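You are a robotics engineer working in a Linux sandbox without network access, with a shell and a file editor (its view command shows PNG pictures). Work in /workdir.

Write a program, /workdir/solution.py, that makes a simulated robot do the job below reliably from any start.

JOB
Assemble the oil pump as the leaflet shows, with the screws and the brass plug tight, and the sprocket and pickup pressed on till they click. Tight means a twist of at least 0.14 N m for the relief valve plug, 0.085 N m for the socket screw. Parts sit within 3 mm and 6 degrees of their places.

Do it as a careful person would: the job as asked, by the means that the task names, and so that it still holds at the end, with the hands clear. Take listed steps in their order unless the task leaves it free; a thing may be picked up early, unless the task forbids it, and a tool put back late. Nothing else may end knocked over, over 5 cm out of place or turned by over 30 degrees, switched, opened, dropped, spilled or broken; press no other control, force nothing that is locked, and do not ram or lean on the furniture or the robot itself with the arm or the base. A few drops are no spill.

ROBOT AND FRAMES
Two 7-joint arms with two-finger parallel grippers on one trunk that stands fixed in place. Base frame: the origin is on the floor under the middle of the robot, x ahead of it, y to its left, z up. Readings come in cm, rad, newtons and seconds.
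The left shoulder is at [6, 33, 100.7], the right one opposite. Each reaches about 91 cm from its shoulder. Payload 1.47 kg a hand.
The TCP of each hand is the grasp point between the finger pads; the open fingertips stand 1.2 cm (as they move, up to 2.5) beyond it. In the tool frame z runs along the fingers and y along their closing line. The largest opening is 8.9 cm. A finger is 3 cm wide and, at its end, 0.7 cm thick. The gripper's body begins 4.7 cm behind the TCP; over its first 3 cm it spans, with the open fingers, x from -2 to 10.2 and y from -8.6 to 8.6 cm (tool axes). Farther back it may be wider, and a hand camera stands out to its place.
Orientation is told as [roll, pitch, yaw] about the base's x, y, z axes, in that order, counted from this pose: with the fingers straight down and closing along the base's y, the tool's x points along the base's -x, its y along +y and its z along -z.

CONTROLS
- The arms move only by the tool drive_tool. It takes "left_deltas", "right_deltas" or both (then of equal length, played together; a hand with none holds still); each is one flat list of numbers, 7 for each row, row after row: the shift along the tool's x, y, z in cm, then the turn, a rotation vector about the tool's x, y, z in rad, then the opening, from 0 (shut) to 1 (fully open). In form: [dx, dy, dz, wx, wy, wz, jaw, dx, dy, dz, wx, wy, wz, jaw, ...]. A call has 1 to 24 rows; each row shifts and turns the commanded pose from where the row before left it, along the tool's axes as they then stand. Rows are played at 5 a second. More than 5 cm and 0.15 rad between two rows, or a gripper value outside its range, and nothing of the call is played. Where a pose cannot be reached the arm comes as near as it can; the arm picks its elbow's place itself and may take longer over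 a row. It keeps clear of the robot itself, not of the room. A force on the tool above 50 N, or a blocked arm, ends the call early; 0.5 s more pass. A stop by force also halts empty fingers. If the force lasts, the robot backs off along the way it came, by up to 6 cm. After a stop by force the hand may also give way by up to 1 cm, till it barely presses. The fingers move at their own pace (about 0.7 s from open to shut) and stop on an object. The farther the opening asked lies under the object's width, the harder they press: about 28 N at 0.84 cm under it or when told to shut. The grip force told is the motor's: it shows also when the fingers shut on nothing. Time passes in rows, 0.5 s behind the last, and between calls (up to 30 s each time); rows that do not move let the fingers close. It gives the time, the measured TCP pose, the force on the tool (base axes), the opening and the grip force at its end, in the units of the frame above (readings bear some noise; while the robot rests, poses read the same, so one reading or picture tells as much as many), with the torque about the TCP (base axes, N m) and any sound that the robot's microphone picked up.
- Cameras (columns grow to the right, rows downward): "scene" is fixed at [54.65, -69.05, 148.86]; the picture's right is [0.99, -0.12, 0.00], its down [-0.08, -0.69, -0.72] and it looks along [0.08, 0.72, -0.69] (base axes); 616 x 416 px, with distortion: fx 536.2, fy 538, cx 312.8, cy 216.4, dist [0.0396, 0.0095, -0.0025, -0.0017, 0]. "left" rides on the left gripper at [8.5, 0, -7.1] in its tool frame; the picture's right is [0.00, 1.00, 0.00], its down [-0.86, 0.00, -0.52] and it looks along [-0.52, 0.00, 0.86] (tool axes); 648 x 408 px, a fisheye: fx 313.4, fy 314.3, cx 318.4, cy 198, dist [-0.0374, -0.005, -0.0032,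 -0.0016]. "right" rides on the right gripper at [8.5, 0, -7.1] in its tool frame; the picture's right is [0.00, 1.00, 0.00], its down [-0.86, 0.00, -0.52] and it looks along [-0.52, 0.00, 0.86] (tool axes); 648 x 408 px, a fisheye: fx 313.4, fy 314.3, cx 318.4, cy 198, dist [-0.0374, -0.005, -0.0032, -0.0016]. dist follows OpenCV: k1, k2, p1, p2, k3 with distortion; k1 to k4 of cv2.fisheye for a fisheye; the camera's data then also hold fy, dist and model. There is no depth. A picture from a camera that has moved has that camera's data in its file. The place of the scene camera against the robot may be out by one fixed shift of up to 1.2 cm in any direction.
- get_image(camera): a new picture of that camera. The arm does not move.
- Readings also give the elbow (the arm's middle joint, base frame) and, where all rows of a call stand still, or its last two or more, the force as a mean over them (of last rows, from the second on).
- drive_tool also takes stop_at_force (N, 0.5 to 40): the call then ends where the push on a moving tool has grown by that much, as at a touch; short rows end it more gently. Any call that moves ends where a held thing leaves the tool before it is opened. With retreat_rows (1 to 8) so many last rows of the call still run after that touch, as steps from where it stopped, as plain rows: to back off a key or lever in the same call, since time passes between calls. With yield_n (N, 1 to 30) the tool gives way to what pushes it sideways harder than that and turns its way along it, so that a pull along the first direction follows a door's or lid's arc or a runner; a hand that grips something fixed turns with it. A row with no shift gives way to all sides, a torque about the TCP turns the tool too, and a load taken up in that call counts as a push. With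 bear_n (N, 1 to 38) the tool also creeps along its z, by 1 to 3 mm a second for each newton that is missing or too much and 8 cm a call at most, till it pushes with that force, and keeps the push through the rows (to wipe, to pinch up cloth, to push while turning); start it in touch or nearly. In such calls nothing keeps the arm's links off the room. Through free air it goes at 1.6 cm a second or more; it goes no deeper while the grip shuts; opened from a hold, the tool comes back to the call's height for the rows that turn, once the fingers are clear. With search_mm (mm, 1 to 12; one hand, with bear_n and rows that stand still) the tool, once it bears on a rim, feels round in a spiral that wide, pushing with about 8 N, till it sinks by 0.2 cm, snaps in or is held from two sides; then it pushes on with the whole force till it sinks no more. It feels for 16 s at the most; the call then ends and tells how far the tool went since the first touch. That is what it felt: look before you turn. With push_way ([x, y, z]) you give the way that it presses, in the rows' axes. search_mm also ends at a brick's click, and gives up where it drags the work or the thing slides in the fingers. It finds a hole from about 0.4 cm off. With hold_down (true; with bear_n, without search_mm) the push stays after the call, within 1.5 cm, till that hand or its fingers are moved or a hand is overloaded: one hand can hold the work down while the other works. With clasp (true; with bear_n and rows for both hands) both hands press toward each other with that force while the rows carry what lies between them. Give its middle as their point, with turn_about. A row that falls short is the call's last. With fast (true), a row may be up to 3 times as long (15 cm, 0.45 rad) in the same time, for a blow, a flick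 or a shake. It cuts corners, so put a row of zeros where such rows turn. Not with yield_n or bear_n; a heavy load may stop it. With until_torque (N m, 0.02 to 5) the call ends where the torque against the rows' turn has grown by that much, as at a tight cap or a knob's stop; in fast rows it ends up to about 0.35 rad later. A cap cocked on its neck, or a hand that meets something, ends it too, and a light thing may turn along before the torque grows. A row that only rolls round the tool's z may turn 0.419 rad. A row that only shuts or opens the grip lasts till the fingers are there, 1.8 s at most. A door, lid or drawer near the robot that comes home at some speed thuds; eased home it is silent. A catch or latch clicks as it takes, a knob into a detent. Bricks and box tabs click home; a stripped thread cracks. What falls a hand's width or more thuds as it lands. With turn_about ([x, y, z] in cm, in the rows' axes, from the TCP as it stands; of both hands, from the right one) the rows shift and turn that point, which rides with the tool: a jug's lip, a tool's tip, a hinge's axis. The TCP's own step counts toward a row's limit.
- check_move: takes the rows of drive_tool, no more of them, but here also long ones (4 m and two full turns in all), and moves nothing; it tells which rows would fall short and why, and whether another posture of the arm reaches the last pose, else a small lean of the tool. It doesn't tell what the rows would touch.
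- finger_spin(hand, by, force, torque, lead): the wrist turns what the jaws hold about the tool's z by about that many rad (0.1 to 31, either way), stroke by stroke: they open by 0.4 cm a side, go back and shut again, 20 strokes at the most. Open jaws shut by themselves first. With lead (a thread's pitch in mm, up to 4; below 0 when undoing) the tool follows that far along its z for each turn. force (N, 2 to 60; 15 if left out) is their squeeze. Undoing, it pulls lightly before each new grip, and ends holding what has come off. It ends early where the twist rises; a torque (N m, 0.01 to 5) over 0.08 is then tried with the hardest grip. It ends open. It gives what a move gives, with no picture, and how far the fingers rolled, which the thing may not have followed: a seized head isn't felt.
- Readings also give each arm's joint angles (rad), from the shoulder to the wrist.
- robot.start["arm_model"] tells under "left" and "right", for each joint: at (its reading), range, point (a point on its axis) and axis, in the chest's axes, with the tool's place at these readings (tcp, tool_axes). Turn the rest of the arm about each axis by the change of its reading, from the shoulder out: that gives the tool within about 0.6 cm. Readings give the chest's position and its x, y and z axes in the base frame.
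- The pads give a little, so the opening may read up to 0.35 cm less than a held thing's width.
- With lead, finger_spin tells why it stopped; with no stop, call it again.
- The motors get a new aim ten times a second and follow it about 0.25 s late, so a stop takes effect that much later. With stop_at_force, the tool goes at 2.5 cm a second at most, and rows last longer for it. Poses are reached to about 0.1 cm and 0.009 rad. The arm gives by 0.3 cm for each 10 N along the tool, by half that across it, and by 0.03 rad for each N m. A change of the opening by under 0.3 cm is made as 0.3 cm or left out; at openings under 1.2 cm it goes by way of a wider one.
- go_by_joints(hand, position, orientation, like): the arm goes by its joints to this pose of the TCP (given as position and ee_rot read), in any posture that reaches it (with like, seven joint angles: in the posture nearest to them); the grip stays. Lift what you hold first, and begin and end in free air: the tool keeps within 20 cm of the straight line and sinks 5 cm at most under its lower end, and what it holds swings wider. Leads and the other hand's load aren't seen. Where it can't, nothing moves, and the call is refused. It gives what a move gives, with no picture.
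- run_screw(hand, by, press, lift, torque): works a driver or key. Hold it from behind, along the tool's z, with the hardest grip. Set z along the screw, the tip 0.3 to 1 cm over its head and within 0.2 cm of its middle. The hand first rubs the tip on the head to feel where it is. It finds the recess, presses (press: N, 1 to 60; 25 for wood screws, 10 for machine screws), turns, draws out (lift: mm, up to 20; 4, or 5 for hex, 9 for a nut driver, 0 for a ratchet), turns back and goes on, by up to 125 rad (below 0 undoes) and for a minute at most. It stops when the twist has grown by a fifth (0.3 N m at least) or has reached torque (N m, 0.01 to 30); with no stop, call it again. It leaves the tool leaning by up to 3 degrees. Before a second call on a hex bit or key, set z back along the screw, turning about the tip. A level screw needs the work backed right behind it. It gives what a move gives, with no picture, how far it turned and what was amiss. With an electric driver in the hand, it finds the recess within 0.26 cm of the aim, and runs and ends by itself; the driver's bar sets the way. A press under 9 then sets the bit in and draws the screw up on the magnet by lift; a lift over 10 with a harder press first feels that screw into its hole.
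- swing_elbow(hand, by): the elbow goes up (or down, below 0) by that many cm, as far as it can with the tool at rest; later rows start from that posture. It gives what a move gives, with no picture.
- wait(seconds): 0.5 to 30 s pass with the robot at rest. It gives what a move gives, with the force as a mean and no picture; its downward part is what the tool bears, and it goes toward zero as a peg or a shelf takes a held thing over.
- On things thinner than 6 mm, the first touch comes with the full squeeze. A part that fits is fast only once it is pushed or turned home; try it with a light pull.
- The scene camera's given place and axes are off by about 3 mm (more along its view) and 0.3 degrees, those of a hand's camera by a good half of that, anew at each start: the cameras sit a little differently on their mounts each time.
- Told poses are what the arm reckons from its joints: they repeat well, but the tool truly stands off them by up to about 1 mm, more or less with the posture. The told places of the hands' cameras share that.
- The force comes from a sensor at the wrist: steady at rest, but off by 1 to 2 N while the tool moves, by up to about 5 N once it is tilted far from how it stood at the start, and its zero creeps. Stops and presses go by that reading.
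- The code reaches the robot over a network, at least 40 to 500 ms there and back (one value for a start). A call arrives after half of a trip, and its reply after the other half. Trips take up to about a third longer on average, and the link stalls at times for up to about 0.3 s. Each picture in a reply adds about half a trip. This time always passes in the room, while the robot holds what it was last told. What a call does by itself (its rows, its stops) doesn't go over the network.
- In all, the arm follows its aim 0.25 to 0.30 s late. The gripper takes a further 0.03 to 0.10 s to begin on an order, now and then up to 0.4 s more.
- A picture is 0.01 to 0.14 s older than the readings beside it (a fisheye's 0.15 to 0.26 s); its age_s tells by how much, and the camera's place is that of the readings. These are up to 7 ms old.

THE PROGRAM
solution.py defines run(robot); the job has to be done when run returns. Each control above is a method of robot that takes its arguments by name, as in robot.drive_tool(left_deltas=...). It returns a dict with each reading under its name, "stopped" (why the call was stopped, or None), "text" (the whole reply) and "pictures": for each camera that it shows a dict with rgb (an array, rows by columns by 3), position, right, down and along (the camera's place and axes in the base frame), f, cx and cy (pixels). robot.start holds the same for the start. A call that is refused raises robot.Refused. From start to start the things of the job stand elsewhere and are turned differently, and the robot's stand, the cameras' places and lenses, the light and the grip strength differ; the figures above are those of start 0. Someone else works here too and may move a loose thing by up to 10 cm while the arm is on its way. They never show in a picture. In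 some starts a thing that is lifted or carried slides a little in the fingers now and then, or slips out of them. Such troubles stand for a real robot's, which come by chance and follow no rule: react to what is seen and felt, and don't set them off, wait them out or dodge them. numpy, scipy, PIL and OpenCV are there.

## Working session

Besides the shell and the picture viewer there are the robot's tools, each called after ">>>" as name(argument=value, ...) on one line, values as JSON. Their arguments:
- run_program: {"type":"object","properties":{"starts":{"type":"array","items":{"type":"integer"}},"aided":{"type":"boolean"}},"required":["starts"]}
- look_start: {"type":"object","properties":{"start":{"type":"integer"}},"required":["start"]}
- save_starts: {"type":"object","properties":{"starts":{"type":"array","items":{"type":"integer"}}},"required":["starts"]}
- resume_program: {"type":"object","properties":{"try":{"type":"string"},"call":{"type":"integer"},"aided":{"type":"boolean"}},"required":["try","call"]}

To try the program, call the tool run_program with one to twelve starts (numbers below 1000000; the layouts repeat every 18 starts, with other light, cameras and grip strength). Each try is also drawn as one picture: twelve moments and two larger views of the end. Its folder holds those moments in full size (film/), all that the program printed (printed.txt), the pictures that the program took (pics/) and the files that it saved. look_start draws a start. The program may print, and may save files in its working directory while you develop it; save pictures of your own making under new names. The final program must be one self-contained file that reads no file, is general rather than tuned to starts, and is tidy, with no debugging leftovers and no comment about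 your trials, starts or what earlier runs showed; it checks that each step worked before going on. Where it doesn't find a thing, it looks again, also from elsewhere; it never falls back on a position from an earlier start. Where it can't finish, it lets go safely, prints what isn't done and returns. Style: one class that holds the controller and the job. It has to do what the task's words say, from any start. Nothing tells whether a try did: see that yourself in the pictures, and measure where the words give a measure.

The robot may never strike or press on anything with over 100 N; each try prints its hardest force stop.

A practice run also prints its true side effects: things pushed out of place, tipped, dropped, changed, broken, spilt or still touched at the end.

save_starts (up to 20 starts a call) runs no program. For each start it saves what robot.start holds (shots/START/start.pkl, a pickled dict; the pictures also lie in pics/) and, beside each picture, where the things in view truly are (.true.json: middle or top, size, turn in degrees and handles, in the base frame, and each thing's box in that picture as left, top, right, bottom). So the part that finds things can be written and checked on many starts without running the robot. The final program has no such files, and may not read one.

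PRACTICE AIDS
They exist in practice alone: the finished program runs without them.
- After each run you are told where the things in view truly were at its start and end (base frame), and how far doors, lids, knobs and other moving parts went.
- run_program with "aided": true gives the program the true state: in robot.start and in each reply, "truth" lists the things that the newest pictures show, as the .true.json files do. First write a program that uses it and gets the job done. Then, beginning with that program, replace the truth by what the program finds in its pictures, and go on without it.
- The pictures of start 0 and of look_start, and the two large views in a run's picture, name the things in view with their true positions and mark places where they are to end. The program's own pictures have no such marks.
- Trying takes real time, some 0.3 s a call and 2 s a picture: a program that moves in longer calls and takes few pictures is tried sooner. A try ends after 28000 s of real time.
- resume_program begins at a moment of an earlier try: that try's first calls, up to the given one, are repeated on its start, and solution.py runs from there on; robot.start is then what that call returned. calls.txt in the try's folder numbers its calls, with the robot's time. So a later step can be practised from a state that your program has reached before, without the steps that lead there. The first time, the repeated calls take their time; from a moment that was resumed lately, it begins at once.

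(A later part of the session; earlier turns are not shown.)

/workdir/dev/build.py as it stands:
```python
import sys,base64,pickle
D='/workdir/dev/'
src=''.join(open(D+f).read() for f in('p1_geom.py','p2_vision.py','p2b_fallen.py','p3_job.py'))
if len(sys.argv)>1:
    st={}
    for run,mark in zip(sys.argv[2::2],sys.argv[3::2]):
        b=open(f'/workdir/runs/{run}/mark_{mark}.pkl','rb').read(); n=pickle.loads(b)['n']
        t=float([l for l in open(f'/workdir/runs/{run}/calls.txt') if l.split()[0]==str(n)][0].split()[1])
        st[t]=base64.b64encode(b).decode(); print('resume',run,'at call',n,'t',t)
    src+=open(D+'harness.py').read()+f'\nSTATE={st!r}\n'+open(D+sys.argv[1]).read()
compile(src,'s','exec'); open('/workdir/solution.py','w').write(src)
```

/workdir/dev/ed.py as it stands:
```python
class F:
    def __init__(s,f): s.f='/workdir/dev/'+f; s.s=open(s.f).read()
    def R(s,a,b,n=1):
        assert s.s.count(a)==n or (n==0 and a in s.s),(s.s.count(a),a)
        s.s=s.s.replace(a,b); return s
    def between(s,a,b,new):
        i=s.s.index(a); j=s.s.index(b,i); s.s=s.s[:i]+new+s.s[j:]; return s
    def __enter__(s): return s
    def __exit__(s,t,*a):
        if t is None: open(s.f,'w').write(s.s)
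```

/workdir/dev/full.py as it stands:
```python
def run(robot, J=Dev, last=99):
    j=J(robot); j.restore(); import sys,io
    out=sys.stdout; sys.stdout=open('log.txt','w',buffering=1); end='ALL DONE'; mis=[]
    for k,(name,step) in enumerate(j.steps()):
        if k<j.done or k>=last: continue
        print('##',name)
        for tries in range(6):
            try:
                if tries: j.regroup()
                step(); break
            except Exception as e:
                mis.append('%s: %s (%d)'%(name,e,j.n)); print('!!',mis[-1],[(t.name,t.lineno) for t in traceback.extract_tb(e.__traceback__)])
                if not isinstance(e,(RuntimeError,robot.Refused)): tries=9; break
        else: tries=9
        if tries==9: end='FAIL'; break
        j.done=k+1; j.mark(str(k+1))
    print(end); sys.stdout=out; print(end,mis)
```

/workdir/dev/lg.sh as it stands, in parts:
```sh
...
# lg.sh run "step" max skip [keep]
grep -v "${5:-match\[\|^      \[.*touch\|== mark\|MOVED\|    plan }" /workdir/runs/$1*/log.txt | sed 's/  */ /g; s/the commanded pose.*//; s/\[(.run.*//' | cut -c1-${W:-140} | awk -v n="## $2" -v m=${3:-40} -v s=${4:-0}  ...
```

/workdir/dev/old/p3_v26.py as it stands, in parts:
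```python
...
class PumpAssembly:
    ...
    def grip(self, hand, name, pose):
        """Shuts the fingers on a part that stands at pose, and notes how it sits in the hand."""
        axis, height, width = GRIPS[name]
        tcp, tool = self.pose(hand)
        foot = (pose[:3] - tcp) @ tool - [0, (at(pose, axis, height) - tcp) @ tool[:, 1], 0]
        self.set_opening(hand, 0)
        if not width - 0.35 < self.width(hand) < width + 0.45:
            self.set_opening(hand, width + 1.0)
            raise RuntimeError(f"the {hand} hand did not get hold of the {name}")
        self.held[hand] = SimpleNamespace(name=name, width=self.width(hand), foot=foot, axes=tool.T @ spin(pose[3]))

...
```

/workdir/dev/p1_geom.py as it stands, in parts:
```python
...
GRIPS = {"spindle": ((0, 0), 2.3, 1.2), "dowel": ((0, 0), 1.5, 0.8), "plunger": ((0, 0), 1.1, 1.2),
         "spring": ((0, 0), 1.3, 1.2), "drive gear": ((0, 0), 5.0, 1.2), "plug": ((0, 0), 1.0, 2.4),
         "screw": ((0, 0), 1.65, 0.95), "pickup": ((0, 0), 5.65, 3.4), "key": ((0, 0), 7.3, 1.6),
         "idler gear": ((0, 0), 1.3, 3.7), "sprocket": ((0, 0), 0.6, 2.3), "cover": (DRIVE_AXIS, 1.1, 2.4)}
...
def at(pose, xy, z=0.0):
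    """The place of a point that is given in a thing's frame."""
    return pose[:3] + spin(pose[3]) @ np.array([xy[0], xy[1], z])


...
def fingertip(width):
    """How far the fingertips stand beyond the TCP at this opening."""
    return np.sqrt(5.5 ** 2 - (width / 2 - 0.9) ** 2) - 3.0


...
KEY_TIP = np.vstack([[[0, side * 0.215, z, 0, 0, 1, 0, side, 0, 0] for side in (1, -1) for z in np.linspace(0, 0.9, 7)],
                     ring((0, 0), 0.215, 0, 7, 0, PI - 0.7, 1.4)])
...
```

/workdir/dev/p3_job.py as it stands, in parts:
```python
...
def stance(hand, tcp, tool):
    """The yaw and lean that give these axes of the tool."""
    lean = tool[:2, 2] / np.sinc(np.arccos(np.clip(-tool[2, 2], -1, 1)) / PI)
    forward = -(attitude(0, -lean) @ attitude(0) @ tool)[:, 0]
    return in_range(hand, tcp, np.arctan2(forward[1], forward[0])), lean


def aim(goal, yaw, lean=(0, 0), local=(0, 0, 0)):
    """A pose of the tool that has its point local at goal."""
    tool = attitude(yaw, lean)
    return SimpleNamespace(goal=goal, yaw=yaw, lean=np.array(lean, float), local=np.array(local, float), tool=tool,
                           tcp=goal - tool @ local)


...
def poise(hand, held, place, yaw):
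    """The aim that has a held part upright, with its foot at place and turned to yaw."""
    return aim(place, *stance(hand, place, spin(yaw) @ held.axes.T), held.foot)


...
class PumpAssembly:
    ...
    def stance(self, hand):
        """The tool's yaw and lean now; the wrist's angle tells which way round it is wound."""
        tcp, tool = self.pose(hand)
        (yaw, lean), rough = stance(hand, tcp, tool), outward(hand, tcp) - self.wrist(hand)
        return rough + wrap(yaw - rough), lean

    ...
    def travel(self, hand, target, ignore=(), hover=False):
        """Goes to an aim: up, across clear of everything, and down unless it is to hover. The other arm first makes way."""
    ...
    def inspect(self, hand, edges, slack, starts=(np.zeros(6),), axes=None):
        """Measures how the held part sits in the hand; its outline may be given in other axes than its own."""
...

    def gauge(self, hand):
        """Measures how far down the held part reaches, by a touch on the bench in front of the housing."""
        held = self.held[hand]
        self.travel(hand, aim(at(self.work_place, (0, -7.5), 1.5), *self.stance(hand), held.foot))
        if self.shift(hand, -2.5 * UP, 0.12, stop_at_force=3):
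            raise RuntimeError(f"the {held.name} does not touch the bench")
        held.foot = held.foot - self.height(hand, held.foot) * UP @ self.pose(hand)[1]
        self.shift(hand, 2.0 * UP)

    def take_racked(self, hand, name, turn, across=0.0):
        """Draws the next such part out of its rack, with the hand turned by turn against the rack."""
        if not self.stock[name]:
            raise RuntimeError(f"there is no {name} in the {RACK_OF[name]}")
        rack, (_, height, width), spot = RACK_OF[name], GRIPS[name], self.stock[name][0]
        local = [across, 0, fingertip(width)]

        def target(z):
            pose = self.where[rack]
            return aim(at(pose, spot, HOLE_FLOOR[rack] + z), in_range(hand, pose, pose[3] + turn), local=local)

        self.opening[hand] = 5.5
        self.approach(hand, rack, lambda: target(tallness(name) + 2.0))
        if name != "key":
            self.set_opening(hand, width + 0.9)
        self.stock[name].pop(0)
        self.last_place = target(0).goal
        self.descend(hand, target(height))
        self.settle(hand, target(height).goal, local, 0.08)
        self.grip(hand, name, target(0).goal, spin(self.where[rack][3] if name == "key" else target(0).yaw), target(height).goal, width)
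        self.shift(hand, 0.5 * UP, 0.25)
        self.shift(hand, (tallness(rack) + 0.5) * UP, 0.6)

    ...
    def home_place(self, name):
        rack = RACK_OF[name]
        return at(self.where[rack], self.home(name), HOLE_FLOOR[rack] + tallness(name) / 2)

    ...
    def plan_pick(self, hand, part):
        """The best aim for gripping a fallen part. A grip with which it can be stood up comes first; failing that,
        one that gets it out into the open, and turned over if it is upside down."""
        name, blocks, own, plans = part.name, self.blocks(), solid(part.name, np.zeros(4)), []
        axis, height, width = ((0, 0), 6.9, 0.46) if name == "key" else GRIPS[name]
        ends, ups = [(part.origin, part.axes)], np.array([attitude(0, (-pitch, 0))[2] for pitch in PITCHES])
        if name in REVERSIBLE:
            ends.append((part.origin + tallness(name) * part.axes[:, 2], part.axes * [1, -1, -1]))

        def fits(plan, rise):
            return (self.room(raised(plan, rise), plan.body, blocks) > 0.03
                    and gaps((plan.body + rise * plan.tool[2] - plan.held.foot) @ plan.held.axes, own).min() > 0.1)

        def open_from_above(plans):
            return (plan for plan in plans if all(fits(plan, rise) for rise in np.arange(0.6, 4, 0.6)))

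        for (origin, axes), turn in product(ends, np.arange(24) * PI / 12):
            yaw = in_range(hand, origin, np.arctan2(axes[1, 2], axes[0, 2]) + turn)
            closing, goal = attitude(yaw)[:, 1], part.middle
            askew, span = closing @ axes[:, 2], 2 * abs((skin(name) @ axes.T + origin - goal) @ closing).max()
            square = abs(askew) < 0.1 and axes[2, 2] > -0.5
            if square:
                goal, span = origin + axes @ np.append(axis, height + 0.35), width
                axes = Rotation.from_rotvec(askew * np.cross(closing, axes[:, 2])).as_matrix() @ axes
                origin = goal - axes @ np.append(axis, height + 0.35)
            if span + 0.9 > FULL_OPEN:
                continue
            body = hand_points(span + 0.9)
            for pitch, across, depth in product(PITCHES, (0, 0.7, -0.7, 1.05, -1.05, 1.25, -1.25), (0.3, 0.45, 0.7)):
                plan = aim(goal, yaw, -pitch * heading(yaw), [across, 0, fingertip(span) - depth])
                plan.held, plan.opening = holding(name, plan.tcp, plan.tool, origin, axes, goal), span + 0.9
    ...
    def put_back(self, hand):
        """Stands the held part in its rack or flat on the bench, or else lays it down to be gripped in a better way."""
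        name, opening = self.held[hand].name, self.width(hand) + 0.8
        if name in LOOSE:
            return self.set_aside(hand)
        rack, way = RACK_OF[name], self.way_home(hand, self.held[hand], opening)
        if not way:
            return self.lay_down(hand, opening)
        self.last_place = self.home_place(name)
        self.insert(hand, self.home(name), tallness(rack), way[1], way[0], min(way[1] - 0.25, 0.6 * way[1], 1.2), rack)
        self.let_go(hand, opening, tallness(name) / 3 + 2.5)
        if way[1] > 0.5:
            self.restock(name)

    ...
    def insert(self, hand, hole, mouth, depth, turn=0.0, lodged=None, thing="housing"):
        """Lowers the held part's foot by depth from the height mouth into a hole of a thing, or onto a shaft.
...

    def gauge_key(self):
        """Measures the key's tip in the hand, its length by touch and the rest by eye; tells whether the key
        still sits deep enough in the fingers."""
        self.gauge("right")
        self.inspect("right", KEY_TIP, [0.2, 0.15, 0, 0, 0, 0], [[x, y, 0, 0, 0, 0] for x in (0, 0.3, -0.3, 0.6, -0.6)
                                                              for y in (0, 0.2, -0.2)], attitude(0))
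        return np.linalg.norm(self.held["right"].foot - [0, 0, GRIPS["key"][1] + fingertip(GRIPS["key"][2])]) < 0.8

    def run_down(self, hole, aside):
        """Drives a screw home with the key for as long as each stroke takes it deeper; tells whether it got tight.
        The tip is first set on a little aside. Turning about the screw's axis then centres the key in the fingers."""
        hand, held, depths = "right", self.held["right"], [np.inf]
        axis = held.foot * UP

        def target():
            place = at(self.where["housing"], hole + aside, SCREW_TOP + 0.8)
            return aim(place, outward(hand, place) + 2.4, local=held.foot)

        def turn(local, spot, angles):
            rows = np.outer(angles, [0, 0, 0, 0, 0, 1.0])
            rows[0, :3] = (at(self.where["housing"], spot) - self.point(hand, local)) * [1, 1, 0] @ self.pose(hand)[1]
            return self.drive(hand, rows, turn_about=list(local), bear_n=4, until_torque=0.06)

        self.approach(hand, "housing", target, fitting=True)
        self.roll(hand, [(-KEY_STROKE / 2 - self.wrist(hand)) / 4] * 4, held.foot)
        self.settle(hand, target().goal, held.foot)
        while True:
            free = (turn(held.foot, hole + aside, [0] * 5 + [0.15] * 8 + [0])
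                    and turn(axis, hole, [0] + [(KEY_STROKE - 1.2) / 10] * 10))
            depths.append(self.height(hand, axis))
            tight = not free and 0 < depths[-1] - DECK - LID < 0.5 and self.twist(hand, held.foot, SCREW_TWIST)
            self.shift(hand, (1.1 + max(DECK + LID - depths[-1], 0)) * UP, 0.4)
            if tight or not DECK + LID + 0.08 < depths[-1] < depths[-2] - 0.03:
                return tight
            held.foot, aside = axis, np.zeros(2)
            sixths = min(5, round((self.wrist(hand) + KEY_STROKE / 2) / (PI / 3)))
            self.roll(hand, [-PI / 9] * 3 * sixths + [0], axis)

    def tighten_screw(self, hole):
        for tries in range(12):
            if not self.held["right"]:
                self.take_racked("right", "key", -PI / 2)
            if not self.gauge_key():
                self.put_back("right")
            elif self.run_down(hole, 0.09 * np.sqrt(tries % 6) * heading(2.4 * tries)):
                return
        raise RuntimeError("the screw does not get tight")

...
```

```bash
cd /workdir/dev; grep -v "match\[\|MOVED\|touch \|== mark\|   plan right\|posture" /workdir/runs/034_start105/log.txt | sed 's/  */ /g; s/the commanded pose.*//; s/\[(.run.*//' | cut -c1-170 | head -120
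```

```text
## put the key back
 travel right [55.76 -0.73 85.45] -1.26 [-0.31 -0.03] at [36.7 1.4 86.99] (np.float64(-3.822887852580206), array([-0.31, -0.03])) [0.194, 0.326, 0.609, 1.967, 0.021, 1.14
!! put the key back: the key slipped out of the right hand (893) 
 round[918] key [36.7 1.4 75. ] 0.00
 round[928] key [57. 0. 75.] 0.72 [ 62.97 -11.05 74.79] tilt 87 TRUE ([65.6, -13.4, 74.8], 90)
 round[938] key [ 62.97 -11.05 74.79] 0.62 [ 62.98 -11.12 74.81] tilt 88 TRUE ([65.6, -13.4, 74.8], 90)
 plan_pick right aside -1.1 pitch 0 [-0.7 0. 2.01] open 1.4 False 2s
 grip right key 0.49 [ 0.36 -0.06 -0.68] [ 6.53 -0.02 2.18]
 true[948 1617s] key [-0.3 -0.02 0.01] tilt 90 w 0.49 F 26.0
 [951 1623s] drive_tool stopped in row 5 (right hand): the held thing left the tool {'heard': 'thud'}
 travel right [53. -9.3 77.98] 1.33 [-0. 0.] at [ 63.11 -12.3 84.05] (np.float64(-3.4941833071782527), array([0., 0.])) [0.213, 0.595, 0.169, 1.595, -0.115, 0.958, 0.771]
!! put the key back: the key slipped out of the right hand (951) 
 round[976] key [ 63.11 -12.3 75. ] 0.78 [ 66.43 -12.77 74.8 ] tilt 87 TRUE ([69.4, -14.8, 74.8], 90)
 round[986] key [ 66.43 -12.77 74.8 ] 0.64 [ 66.48 -12.86 74.8 ] tilt 87 TRUE ([69.4, -14.8, 74.8], 90)
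 plan_pick right aside 2.3 pitch 0 [0.7 0. 2.01] open 1.4 False 1s
 grip right key 0.49 [ 0.27 0.01 -0.73] [-6.54 0.02 2.4 ]
 true[998 1703s] key [ 0.26 -0.06 -0.21] tilt 90 w 0.49 F 26.5
 laid [52.7 -8. 74.88] pitch 0
 round[1019] key [52.7 -8. 75. ] 0.72 [ 53.66 -11.68 74.81] tilt 88 TRUE ([52.8, -8.2, 74.8], 90)
 round[1029] key [ 53.66 -11.68 74.81] 0.73 [ 53.62 -11.66 74.83] tilt 90 TRUE ([52.8, -8.2, 74.8], 90)
 plan_pick right aside 1.4 pitch 45 [-1.05 0. 2.16] open 1.4 True 2s
 grip right key 0.49 [-0.22 0.07 -0.8 ] [ 4.06 -0.01 7.22]
 true[1041 1789s] key [-0.14 0.03 -0.11] tilt 90 w 0.49 F 26.4
 true[1044 1797s] key [-0.01 0.04 -0.02] tilt 3 w 0.49 F 26.3
 press 4 0.14 3.92 -> 3.92 [-0.1 0.6 0.6]
 press 4 0.14 3.91 -> 3.86 [0.2 0.1 0.6]
 true[1068 1835s] key [-0.06 -0.06 -0.16] tilt 4 w 0.49 F 26.5
 press 4 0.14 3.85 -> 3.80 [0.9 0.4 0.7]
 press 4 0.14 3.80 -> 3.78 [-0.1 0.4 -0.8]
 press 4 0.14 3.75 -> 3.77 [0.5 0.1 0.8]
 press 4 0.14 3.75 -> 3.74 [ 0.4 -0.4 0.9]
 true[1104 1893s] key [-0.1 -0.03 -0.3 ] tilt 8 w 0.49 F 26.6
 press 4 0.14 3.74 -> 3.69 [0.3 0. 0.4]
 true[1112 1908s] key [ 0. 0.06 -0.45] tilt 12 w 0.49 F 26.1
 press 4 0.14 3.68 -> 3.50 [0.2 0. 0.4]
 inserted key block 0.62 of 0.75 calls 71 [ 0.08 -0.07]
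 [1115 1914s] drive_tool {'heard': 'thud'}
 excess -0.58
!! put the key back: the key is not in its block (1127) 
 round[1153] key [ 75.48 -26.53 75. ] 0.54 [ 84.46 -31.66 74.79] tilt 87 TRUE ([87.4, -34.4, 74.8], 90)
 round[1163] key [ 84.46 -31.66 74.79] 0.47 [ 84.71 -31.78 74.8 ] tilt 87 TRUE ([87.4, -34.4, 74.8], 90)
 round[1173] key [ 71. -21. 75.] 0.55 [ 82.85 -34.44 74.79] tilt 87 TRUE ([87.4, -34.4, 74.8], 90)
 round[1183] key [ 82.85 -34.44 74.79] 0.49 [ 84.63 -31.73 74.8 ] tilt 87 TRUE ([87.4, -34.4, 74.8], 90)
 plan_pick right aside -0.6 pitch 45 [-1.25 0. 2.16] open 1.4 True 1s
 grip right key 0.49 [ 0.34 -0.14 -0.51] [ 3.57 -0.02 7.56]
 true[1195 2085s] key [ 0.2 -0.05 -0.37] tilt 89 w 0.49 F 26.8
 true[1198 2094s] key [ 0.08 -0.02 -0.36] tilt 24 w 0.49 F 26.5
 true[1199 2096s] key [ 0.12 -0.03 -0.31] tilt 2 w 0.49 F 26.6
 press 4 0.14 3.82 -> 3.79 [ 0.8 -0.1 0.6]
 press 4 0.14 3.79 -> 3.77 [ 0.8 -0.4 0.2]
 press 4 0.14 3.75 -> 3.74 [ 0.6 -0.3 0.2]
 press 4 0.14 3.75 -> 3.74 [ 0.4 -0.7 -0.1]
 press 4 0.14 3.75 -> 3.74 [ 0.5 -0.2 -0.2]
 press 4 0.14 3.73 -> 3.72 [ 0.8 -0.7 -0.1]
 press 4 0.14 3.72 -> 3.69 [ 0.7 -0.2 0.5]
 press 4 0.14 3.68 -> 3.68 [-0.1 0.2 0.3]
 true[1269 2214s] key [ 0.06 0.01 -0.47] tilt 3 w 0.49 F 25.9
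 press 4 0.14 3.67 -> 3.66 [ 0.6 -0.1 0.3]
 press 4 0.14 3.65 -> 3.65 [0.6 0. 0.3]
 press 4 0.14 3.64 -> 3.63 [ 0.7 -0.1 -0.3]
 press 4 0.14 3.62 -> 3.62 [-0.1 -0.2 -0.8]
 press 4 0.14 3.61 -> 3.60 [ 0.1 -0.1 0. ]
 press 4 0.14 3.57 -> 3.57 [ 0.6 -0.2 0.2]
 true[1314 2287s] key [ 0.27 0.03 -0.29] tilt 5 w 0.49 F 26.5
 press 4 0.14 3.93 -> 3.90 [ 0.6 -0.3 -0.1]
 true[1326 2310s] key [ 0.26 -0.03 -0.41] tilt 9 w 0.49 F 27.2
 press 4 0.14 3.91 -> 3.84 [ 0.1 -0.1 0.7]
 true[1333 2324s] key [ 0.36 0.01 -0.58] tilt 14 w 0.49 F 26.1
 press 4 0.14 3.81 -> 3.61 [ 0.1 0.4 -0.1]
 true[1340 2337s] key [ 0.43 -0.01 -0.71] tilt 19 w 0.49 F 26.1
 true[1343 2342s] key [ 0.47 -0.01 -0.81] tilt 23 w 0.49 F 26.8
 true[1349 2349s] key [ 0.5 0.05 -0.92] tilt 27 w 0.49 F 26.5
 press 4 0.14 3.62 -> 1.64 [ 0.4 -0.6 -1.3]
 inserted key block 2.44 of 2.50 calls 153 [-0.42 -0.22]
 [1351 2352s] drive_tool {'heard': 'thud'}
 excess -0.54
!! put the key back: the key is not in its block (1363) 
 round[1389] key [ 75.43 -26.59 75. ] 0.54 [ 76.99 -35. 74.86] tilt 92 TRUE ([77.9, -38.8, 74.8], 90)
 round[1399] key [ 76.99 -35. 74.86] 0.57 [ 76.96 -35.26 75.02] tilt 113 TRUE ([77.9, -38.8, 74.8], 90)
 plan_pick right aside 1.9 pitch -18 [0.7 0. 1.76] open 1.4 False 1s
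 grip right key 0.49 [ 0.02 -0.23 -0.82] [-6.52 -0. 1.16]
 true[1406 2458s] key [ 0.35 -0.08 1.65] tilt 90 w 0.49 F 25.9
 [1409 2466s] drive_tool stopped in row 16 (right hand): the held thing left the tool {'heard': 'thud'}
 travel right [53.01 -9.31 78.03] -1.81 [ 0. -0.] at [ 63.54 -21.01 84.35] (np.float64(-3.1311316492611625), array([ 0.03, -0.13])) [0.164, 0.525, 0.099, 1.698, -0.23, 0.
!! put the key back: the key slipped out of the right hand (1409) 
 round[1434] key [ 63.54 -21.01 75. ] 0.65 [ 70.07 -24.2 74.95] tilt 102 TRUE ([66.6, -25.3, 75.7], 101)
 round[1444] key [ 70.07 -24.2 74.95] 0.61 [ 69.83 -24.27 74.96] tilt 103 TRUE ([66.6, -25.3, 75.7], 101)
 plan_pick right aside 0.2 pitch -18 [1.05 0. 2.16] open 1.4 False 1s
 grip right key 0.49 [ 0.15 -0.24 -0.78] [-6.25 -0.02 2.71]
 true[1451 2549s] key [ 0.3 -0.01 0.06] tilt 101 w 0.49 F 26.3
 true[1454 2558s] key [0.21 0.01 0.04] tilt 83 w 0.49 F 26.5
 laid [52.7 -8. 74.96] pitch 0
 round[1471] key [52.7 -8. 75. ] 0.72 [ 53.78 -11.64 74.83] tilt 90 TRUE ([52.9, -8.1, 74.8], 90)
 round[1481] key [ 53.78 -11.64 74.83] 0.73 [ 53.75 -11.65 74.83] tilt 90 TRUE ([52.9, -8.1, 74.8], 90)
 plan_pick right aside 1.4 pitch 45 [-1.05 0. 2.16] open 1.4 True 2s
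 grip right key 0.49 [ 0.44 -0.24 -1.01] [ 3.99 -0.01 7.34]
 true[1490 2632s] key [-0.08 0.06 -0.08] tilt 90 w 0.49 F 26.6
 true[1493 2640s] key [-0.14 0.03 -0.11] tilt 1 w 0.49 F 26.4
 inserted key block 0.79 of 0.75 calls 3 [-0.02 -0. ]
 excess 0.01
## press on the sprocket
 grip right sprocket 2.13 [ 0.39 0.06 -0.98] [-1.28 -0. 3.27]
 true[1520 2683s] sprocket [ 0.03 -0.03 -0.02] tilt 0 w 2.13 F 28.3
 grip right sprocket 2.13 [ 0.12 -0.25 -0.77] [0.01 0. 2.97]
 true[1538 2707s] sprocket [-0.11 0. -0.02] tilt 0 w 2.13 F 27.7
 inspect [ 0.15 -0.06 2.83] [ 0.15 -0.06 -0.13] [0. 0. 0.01]
 true[1544 2715s] sprocket [-0.24 0.04 0.12] tilt 0 w 2.13 F 28.3
 press 9 0.14 7.05 -> 6.53 [ 1.1 -0.3 -0.1]
 inserted housing 0.87 of 1.05 calls 13 [0.03 0.02]
 [1566 2752s] drive_tool {'heard': 'snap'}
 press 46 0.0 8.01 -> 7.90 [ 0.3 -0.5 -0.9]
 excess 0.10
## press in the pickup
 grip right pickup 4.29 [ 0.01 -0.7 0.61] None
!! press in the pickup: the right hand did not get hold of the pickup (1585) 
 round[1607] pickup [ 63.95 -23.95 75. ] 0.64 [ 63.95 -23.24 79.16] tilt 12 TRUE ([63.9, -23.4, 78.0], 10)
 round[1617] pickup [ 63.95 -23.24 79.16] 0.67 [ 63.97 -23.25 79.16] tilt 11 TRUE ([63.9, -23.4, 78.0], 10)
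 plan_pick right aside -1.6 pitch 0 [0. 0. 1.74] open 4.3 True 7s
 grip right pickup 3.38 [ 0.65 -0.17 -0.87] [ 1.1 -0.02 7.65]
 true[1625 2852s] pickup [-0.1 0.06 -0.05] tilt 10 w 3.38 F 27.6
```

```bash
cd /workdir/dev && grep -c "passed its limit" /workdir/runs/034_start105/log.txt; cat > x1.py <<'E'
from ed import F
with F('p3_job.py') as f:
    f.R('''        axis, height, width = ((0, 0), 6.9, 0.46) if name == "key" else GRIPS[name]
''','''        axis, height, width = GRIPS[name]
''')
    f.R('''            if square:
                goal, span = origin''','''            if name == "key":
                sides = abs(closing @ axes[:, :2])
                square, height, width = square and sides.max() > 0.9, 9.25, (1.6, 7.1)[sides.argmax()]
            if square:
                goal, span = origin''')
    f.R('''        self.last_place = self.home_place(name)
        self.insert(''','''        if name == "key":
            self.travel(hand, poise(hand, self.held[hand], self.gauge_place(2.5), self.where[rack][3] + way[0]))
            self.gauge_key(hand)
        self.last_place = self.home_place(name)
        self.insert(''')
    f.R('''    def gauge(self, hand):
        """Measures how far down the held part reaches, by a touch on the bench in front of the housing."""
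        held = self.held[hand]
        self.travel(hand, aim(at(self.work_place, (0, -7.5), 1.5), *self.stance(hand), held.foot))
''','''    def gauge_place(self, height):
        return at(self.work_place, (0, -7.5), height)

    def gauge(self, hand):
        """Measures how far down the held part reaches, by a touch on the bench in front of the housing."""
        held = self.held[hand]
        self.travel(hand, aim(self.gauge_place(1.5), *self.stance(hand), held.foot))
''')
    f.between('    def gauge_key(self):','    def run_down(','')
    f.R('''    def take_racked(self''','''    def gauge_key(self, hand):
        """Measures the key's tip in the hand: its length by touch, the rest by eye."""
        self.gauge(hand)
        up, closing = self.held[hand].axes[:, 2], np.array([0.0, 1.0, 0.0])
        self.inspect(hand, KEY_TIP, [0.2, 0.15, 0, 0, 0, 0], [[x, y, 0, 0, 0, 0] for x in (0, 0.3, -0.3, 0.6, -0.6)
                                                             for y in (0, 0.2, -0.2)], np.c_[np.cross(closing, up), closing, up])

    def take_racked(self''')
    f.R('''            if not self.gauge_key():
                self.put_back("right")
''','''            self.gauge_key("right")
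            if np.linalg.norm(self.held["right"].foot - [0, 0, GRIPS["key"][1] + fingertip(GRIPS["key"][2])]) > 0.8:
                self.put_back("right")
''')
    f.R('''            self.gauge_key()
            self.put_back("right")
''','''            self.put_back("right")
''')
E
python3 x1.py; cat pp.py | head -40
```

```text
0
exec(open('/workdir/dev/dv.py').read())
v=lv('027_start117','fell spindle')[0]
def part(name,xy,z,yaw,tilt):
    R=Rotation.from_rotvec(np.radians(tilt)*np.append(heading(yaw+PI/2),0)).as_matrix()@spin(yaw)
    s=skin(name); m=np.average(s,0,np.hypot(s[:,0],s[:,1])); o=np.r_[xy,0]-R@m; o[2]+=z-(o+s@R.T)[:,2].min()
    return SimpleNamespace(name=name,origin=o,axes=R,middle=o+R@m)
for name,tilt,xy,z in [('spindle',90,(52.7,8),74),('dowel',90,(52.7,8),74),('dowel',90,(61.5,19),75.5),('plunger',90,(62,8),74),('spring',90,(62,8),74),('spring',0,(62,8),74),('screw',81,(52.7,-8),74),('screw',180,(62,-12),74),('screw',81,(62,-12),74),('plug',0,(62,-12),74),('plug',180,(62,-12),74),('plug',90,(62,-12),74),('plug',48,(62,-12),74),('pickup',79,(52.7,-8),74),('pickup',180,(62,-12),74),('drive gear',108,(52.7,8),74),('drive gear',90,(52.7,8),74),('drive gear',25,(52.7,8),74),('key',87,(54,-12),74),('sprocket',180,(68,-10),74),('sprocket',120,(68,-10),74),('idler gear',90,(68,8),74),('cover',160,(70,5),74),('cover',20,(70,5),74)]:
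    out=[]; t0=time.time()
    for yaw in (0,PI/2,PI,3*PI/4):
        j=PumpAssembly(SimpleNamespace(start={})); j.where={k:p for k,p in v.where.items() if k not in LOOSE}; j.stock={n:list(s) for l in RACKS.values() for n,s in l.items()}
        if name in j.stock: j.stock[name].pop(0)
        h=nearer_hand(xy); p=j.plan_pick(h,part(name,xy,z,yaw,tilt))
        out.append('none' if not p else '%s p%.0f a%.2f w%s'%('P' if p.proper else '-',np.degrees(-p.lean@heading(p.yaw)),p.local[0],(lambda w:'%.2f'%w[1] if w else '')(name in RACK_OF and p.proper and j.way_home(h,p.held,p.opening))))
    print(name,tilt,xy,' | '.join(out),'%.1fs'%((time.time()-t0)/4),flush=True)
```

```bash
cd /workdir/dev && sed -i "s/('key',87,(54,-12),74)/('key',87,(54,-12),74),('key',87,(68,-11),74),('key',87,(82,-20),74)/" pp.py && time python3 pp.py; python3 build.py full.py
```

```text
spindle 90 (52.7, 8) P p72 a-1.05 w0.75 | P p45 a-1.05 w0.55 | P p72 a-1.05 w0.75 | P p72 a-1.05 w0.75 12.7s
dowel 90 (52.7, 8) P p72 a-1.25 w0.55 | - p0 a0.00 w | P p72 a-1.25 w0.55 | P p72 a-1.25 w0.55 10.1s
dowel 90 (61.5, 19) - p0 a0.00 w | - p0 a1.05 w | - p0 a0.00 w | - p0 a-0.70 w 8.4s
plunger 90 (62, 8) - p0 a-0.70 w | - p0 a0.00 w | - p0 a0.00 w | - p0 a0.00 w 9.7s
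spring 90 (62, 8) - p0 a-0.70 w | - p0 a0.00 w | - p0 a0.00 w | - p0 a0.00 w 10.2s
spring 0 (62, 8) P p0 a0.00 w0.75 | P p0 a0.00 w0.75 | P p0 a0.00 w0.75 | P p0 a0.00 w0.75 12.8s
screw 81 (52.7, -8) - p0 a-0.70 w | - p0 a-0.70 w | P p60 a-1.25 w0.75 | P p60 a-1.25 w0.75 7.0s
screw 180 (62, -12) - p-30 a1.05 w | - p-30 a1.05 w | - p-30 a1.05 w | - p-30 a1.05 w 5.6s
screw 81 (62, -12) - p0 a-1.05 w | - p0 a0.00 w | - p0 a0.00 w | - p0 a0.00 w 5.5s
plug 0 (62, -12) P p0 a0.00 w0.55 | P p0 a0.00 w0.55 | P p0 a0.00 w0.55 | P p0 a0.00 w0.55 6.0s
plug 180 (62, -12) - p-18 a0.70 w | - p-18 a0.70 w | - p-18 a0.70 w | - p-18 a0.70 w 5.2s
plug 90 (62, -12) P p-18 a-0.70 w0.20 | - p0 a0.00 w | - p0 a0.00 w | - p0 a0.00 w 7.2s
plug 48 (62, -12) P p-18 a-0.70 w0.20 | P p0 a-0.70 w0.20 | - p-18 a-0.70 w | P p0 a-0.70 w0.20 6.3s
pickup 79 (52.7, -8) P p30 a-0.70 w0.75 | P p30 a0.00 w0.75 | P p45 a0.00 w0.75 | P p45 a0.00 w0.75 4.0s
pickup 180 (62, -12) - p-30 a0.00 w | - p-30 a0.00 w | - p-30 a0.00 w | - p-30 a0.00 w 5.4s
drive gear 108 (52.7, 8) - p0 a0.00 w | P p60 a-0.70 w0.75 | P p72 a-0.70 w0.75 | P p72 a-0.70 w0.75 6.0s
drive gear 90 (52.7, 8) P p30 a0.00 w0.75 | P p45 a0.00 w0.75 | P p72 a0.00 w0.75 | P p72 a0.00 w0.75 4.7s
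drive gear 25 (52.7, 8) P p0 a0.00 w0.75 | P p0 a0.00 w0.75 | P p0 a0.00 w0.75 | P p0 a0.00 w0.75 8.6s
key 87 (54, -12) P p-18 a0.70 w3.45 | P p-18 a1.05 w3.45 | P p30 a-0.70 w0.75 | P p-30 a0.70 w3.45 1.5s
key 87 (68, -11) - p0 a0.00 w | - p0 a-0.70 w | P p30 a-1.05 w0.75 | P p30 a-0.70 w0.75 1.1s
key 87 (82, -20) - p30 a-0.70 w | none | P p30 a-1.05 w0.75 | P p72 a-1.05 w3.45 0.4s
sprocket 180 (68, -10) - p-30 a0.70 w | - p-30 a0.70 w | - p-30 a0.70 w | - p-30 a0.70 w 5.7s
Still running in the background as job /tmp/bash_jobs.1000/a8f60562a467 (pid 8878).
```

```bash
tail -6 /tmp/bash_jobs.1000/a8f60562a467/stdout; cd /workdir/dev; python3 build.py full.py; tail -3 ../solution.py | cut -c1-100
```

```text
sprocket 180 (68, -10) - p-30 a0.70 w | - p-30 a0.70 w | - p-30 a0.70 w | - p-30 a0.70 w 5.7s
sprocket 120 (68, -10) - p0 a0.00 w | - p-18 a0.70 w | - p-18 a-0.70 w | - p-18 a0.00 w 6.0s
idler gear 90 (68, 8) P p18 a-1.25 w | P p30 a-0.70 w | P p18 a-1.25 w | P p30 a0.00 w 11.2s
cover 160 (70, 5) - p0 a0.00 w | - p-18 a-0.70 w | - p60 a-1.05 w | - p45 a-1.05 w 0.4s
cover 20 (70, 5) P p0 a-1.05 w | P p0 a-1.05 w | P p0 a1.05 w | P p0 a1.05 w 0.9s
        if tries==9: end='FAIL'; break
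        j.done=k+1; j.mark(str(k+1))
    print(end); sys.stdout=out; print(end,mis)
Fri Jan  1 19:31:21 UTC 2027
```

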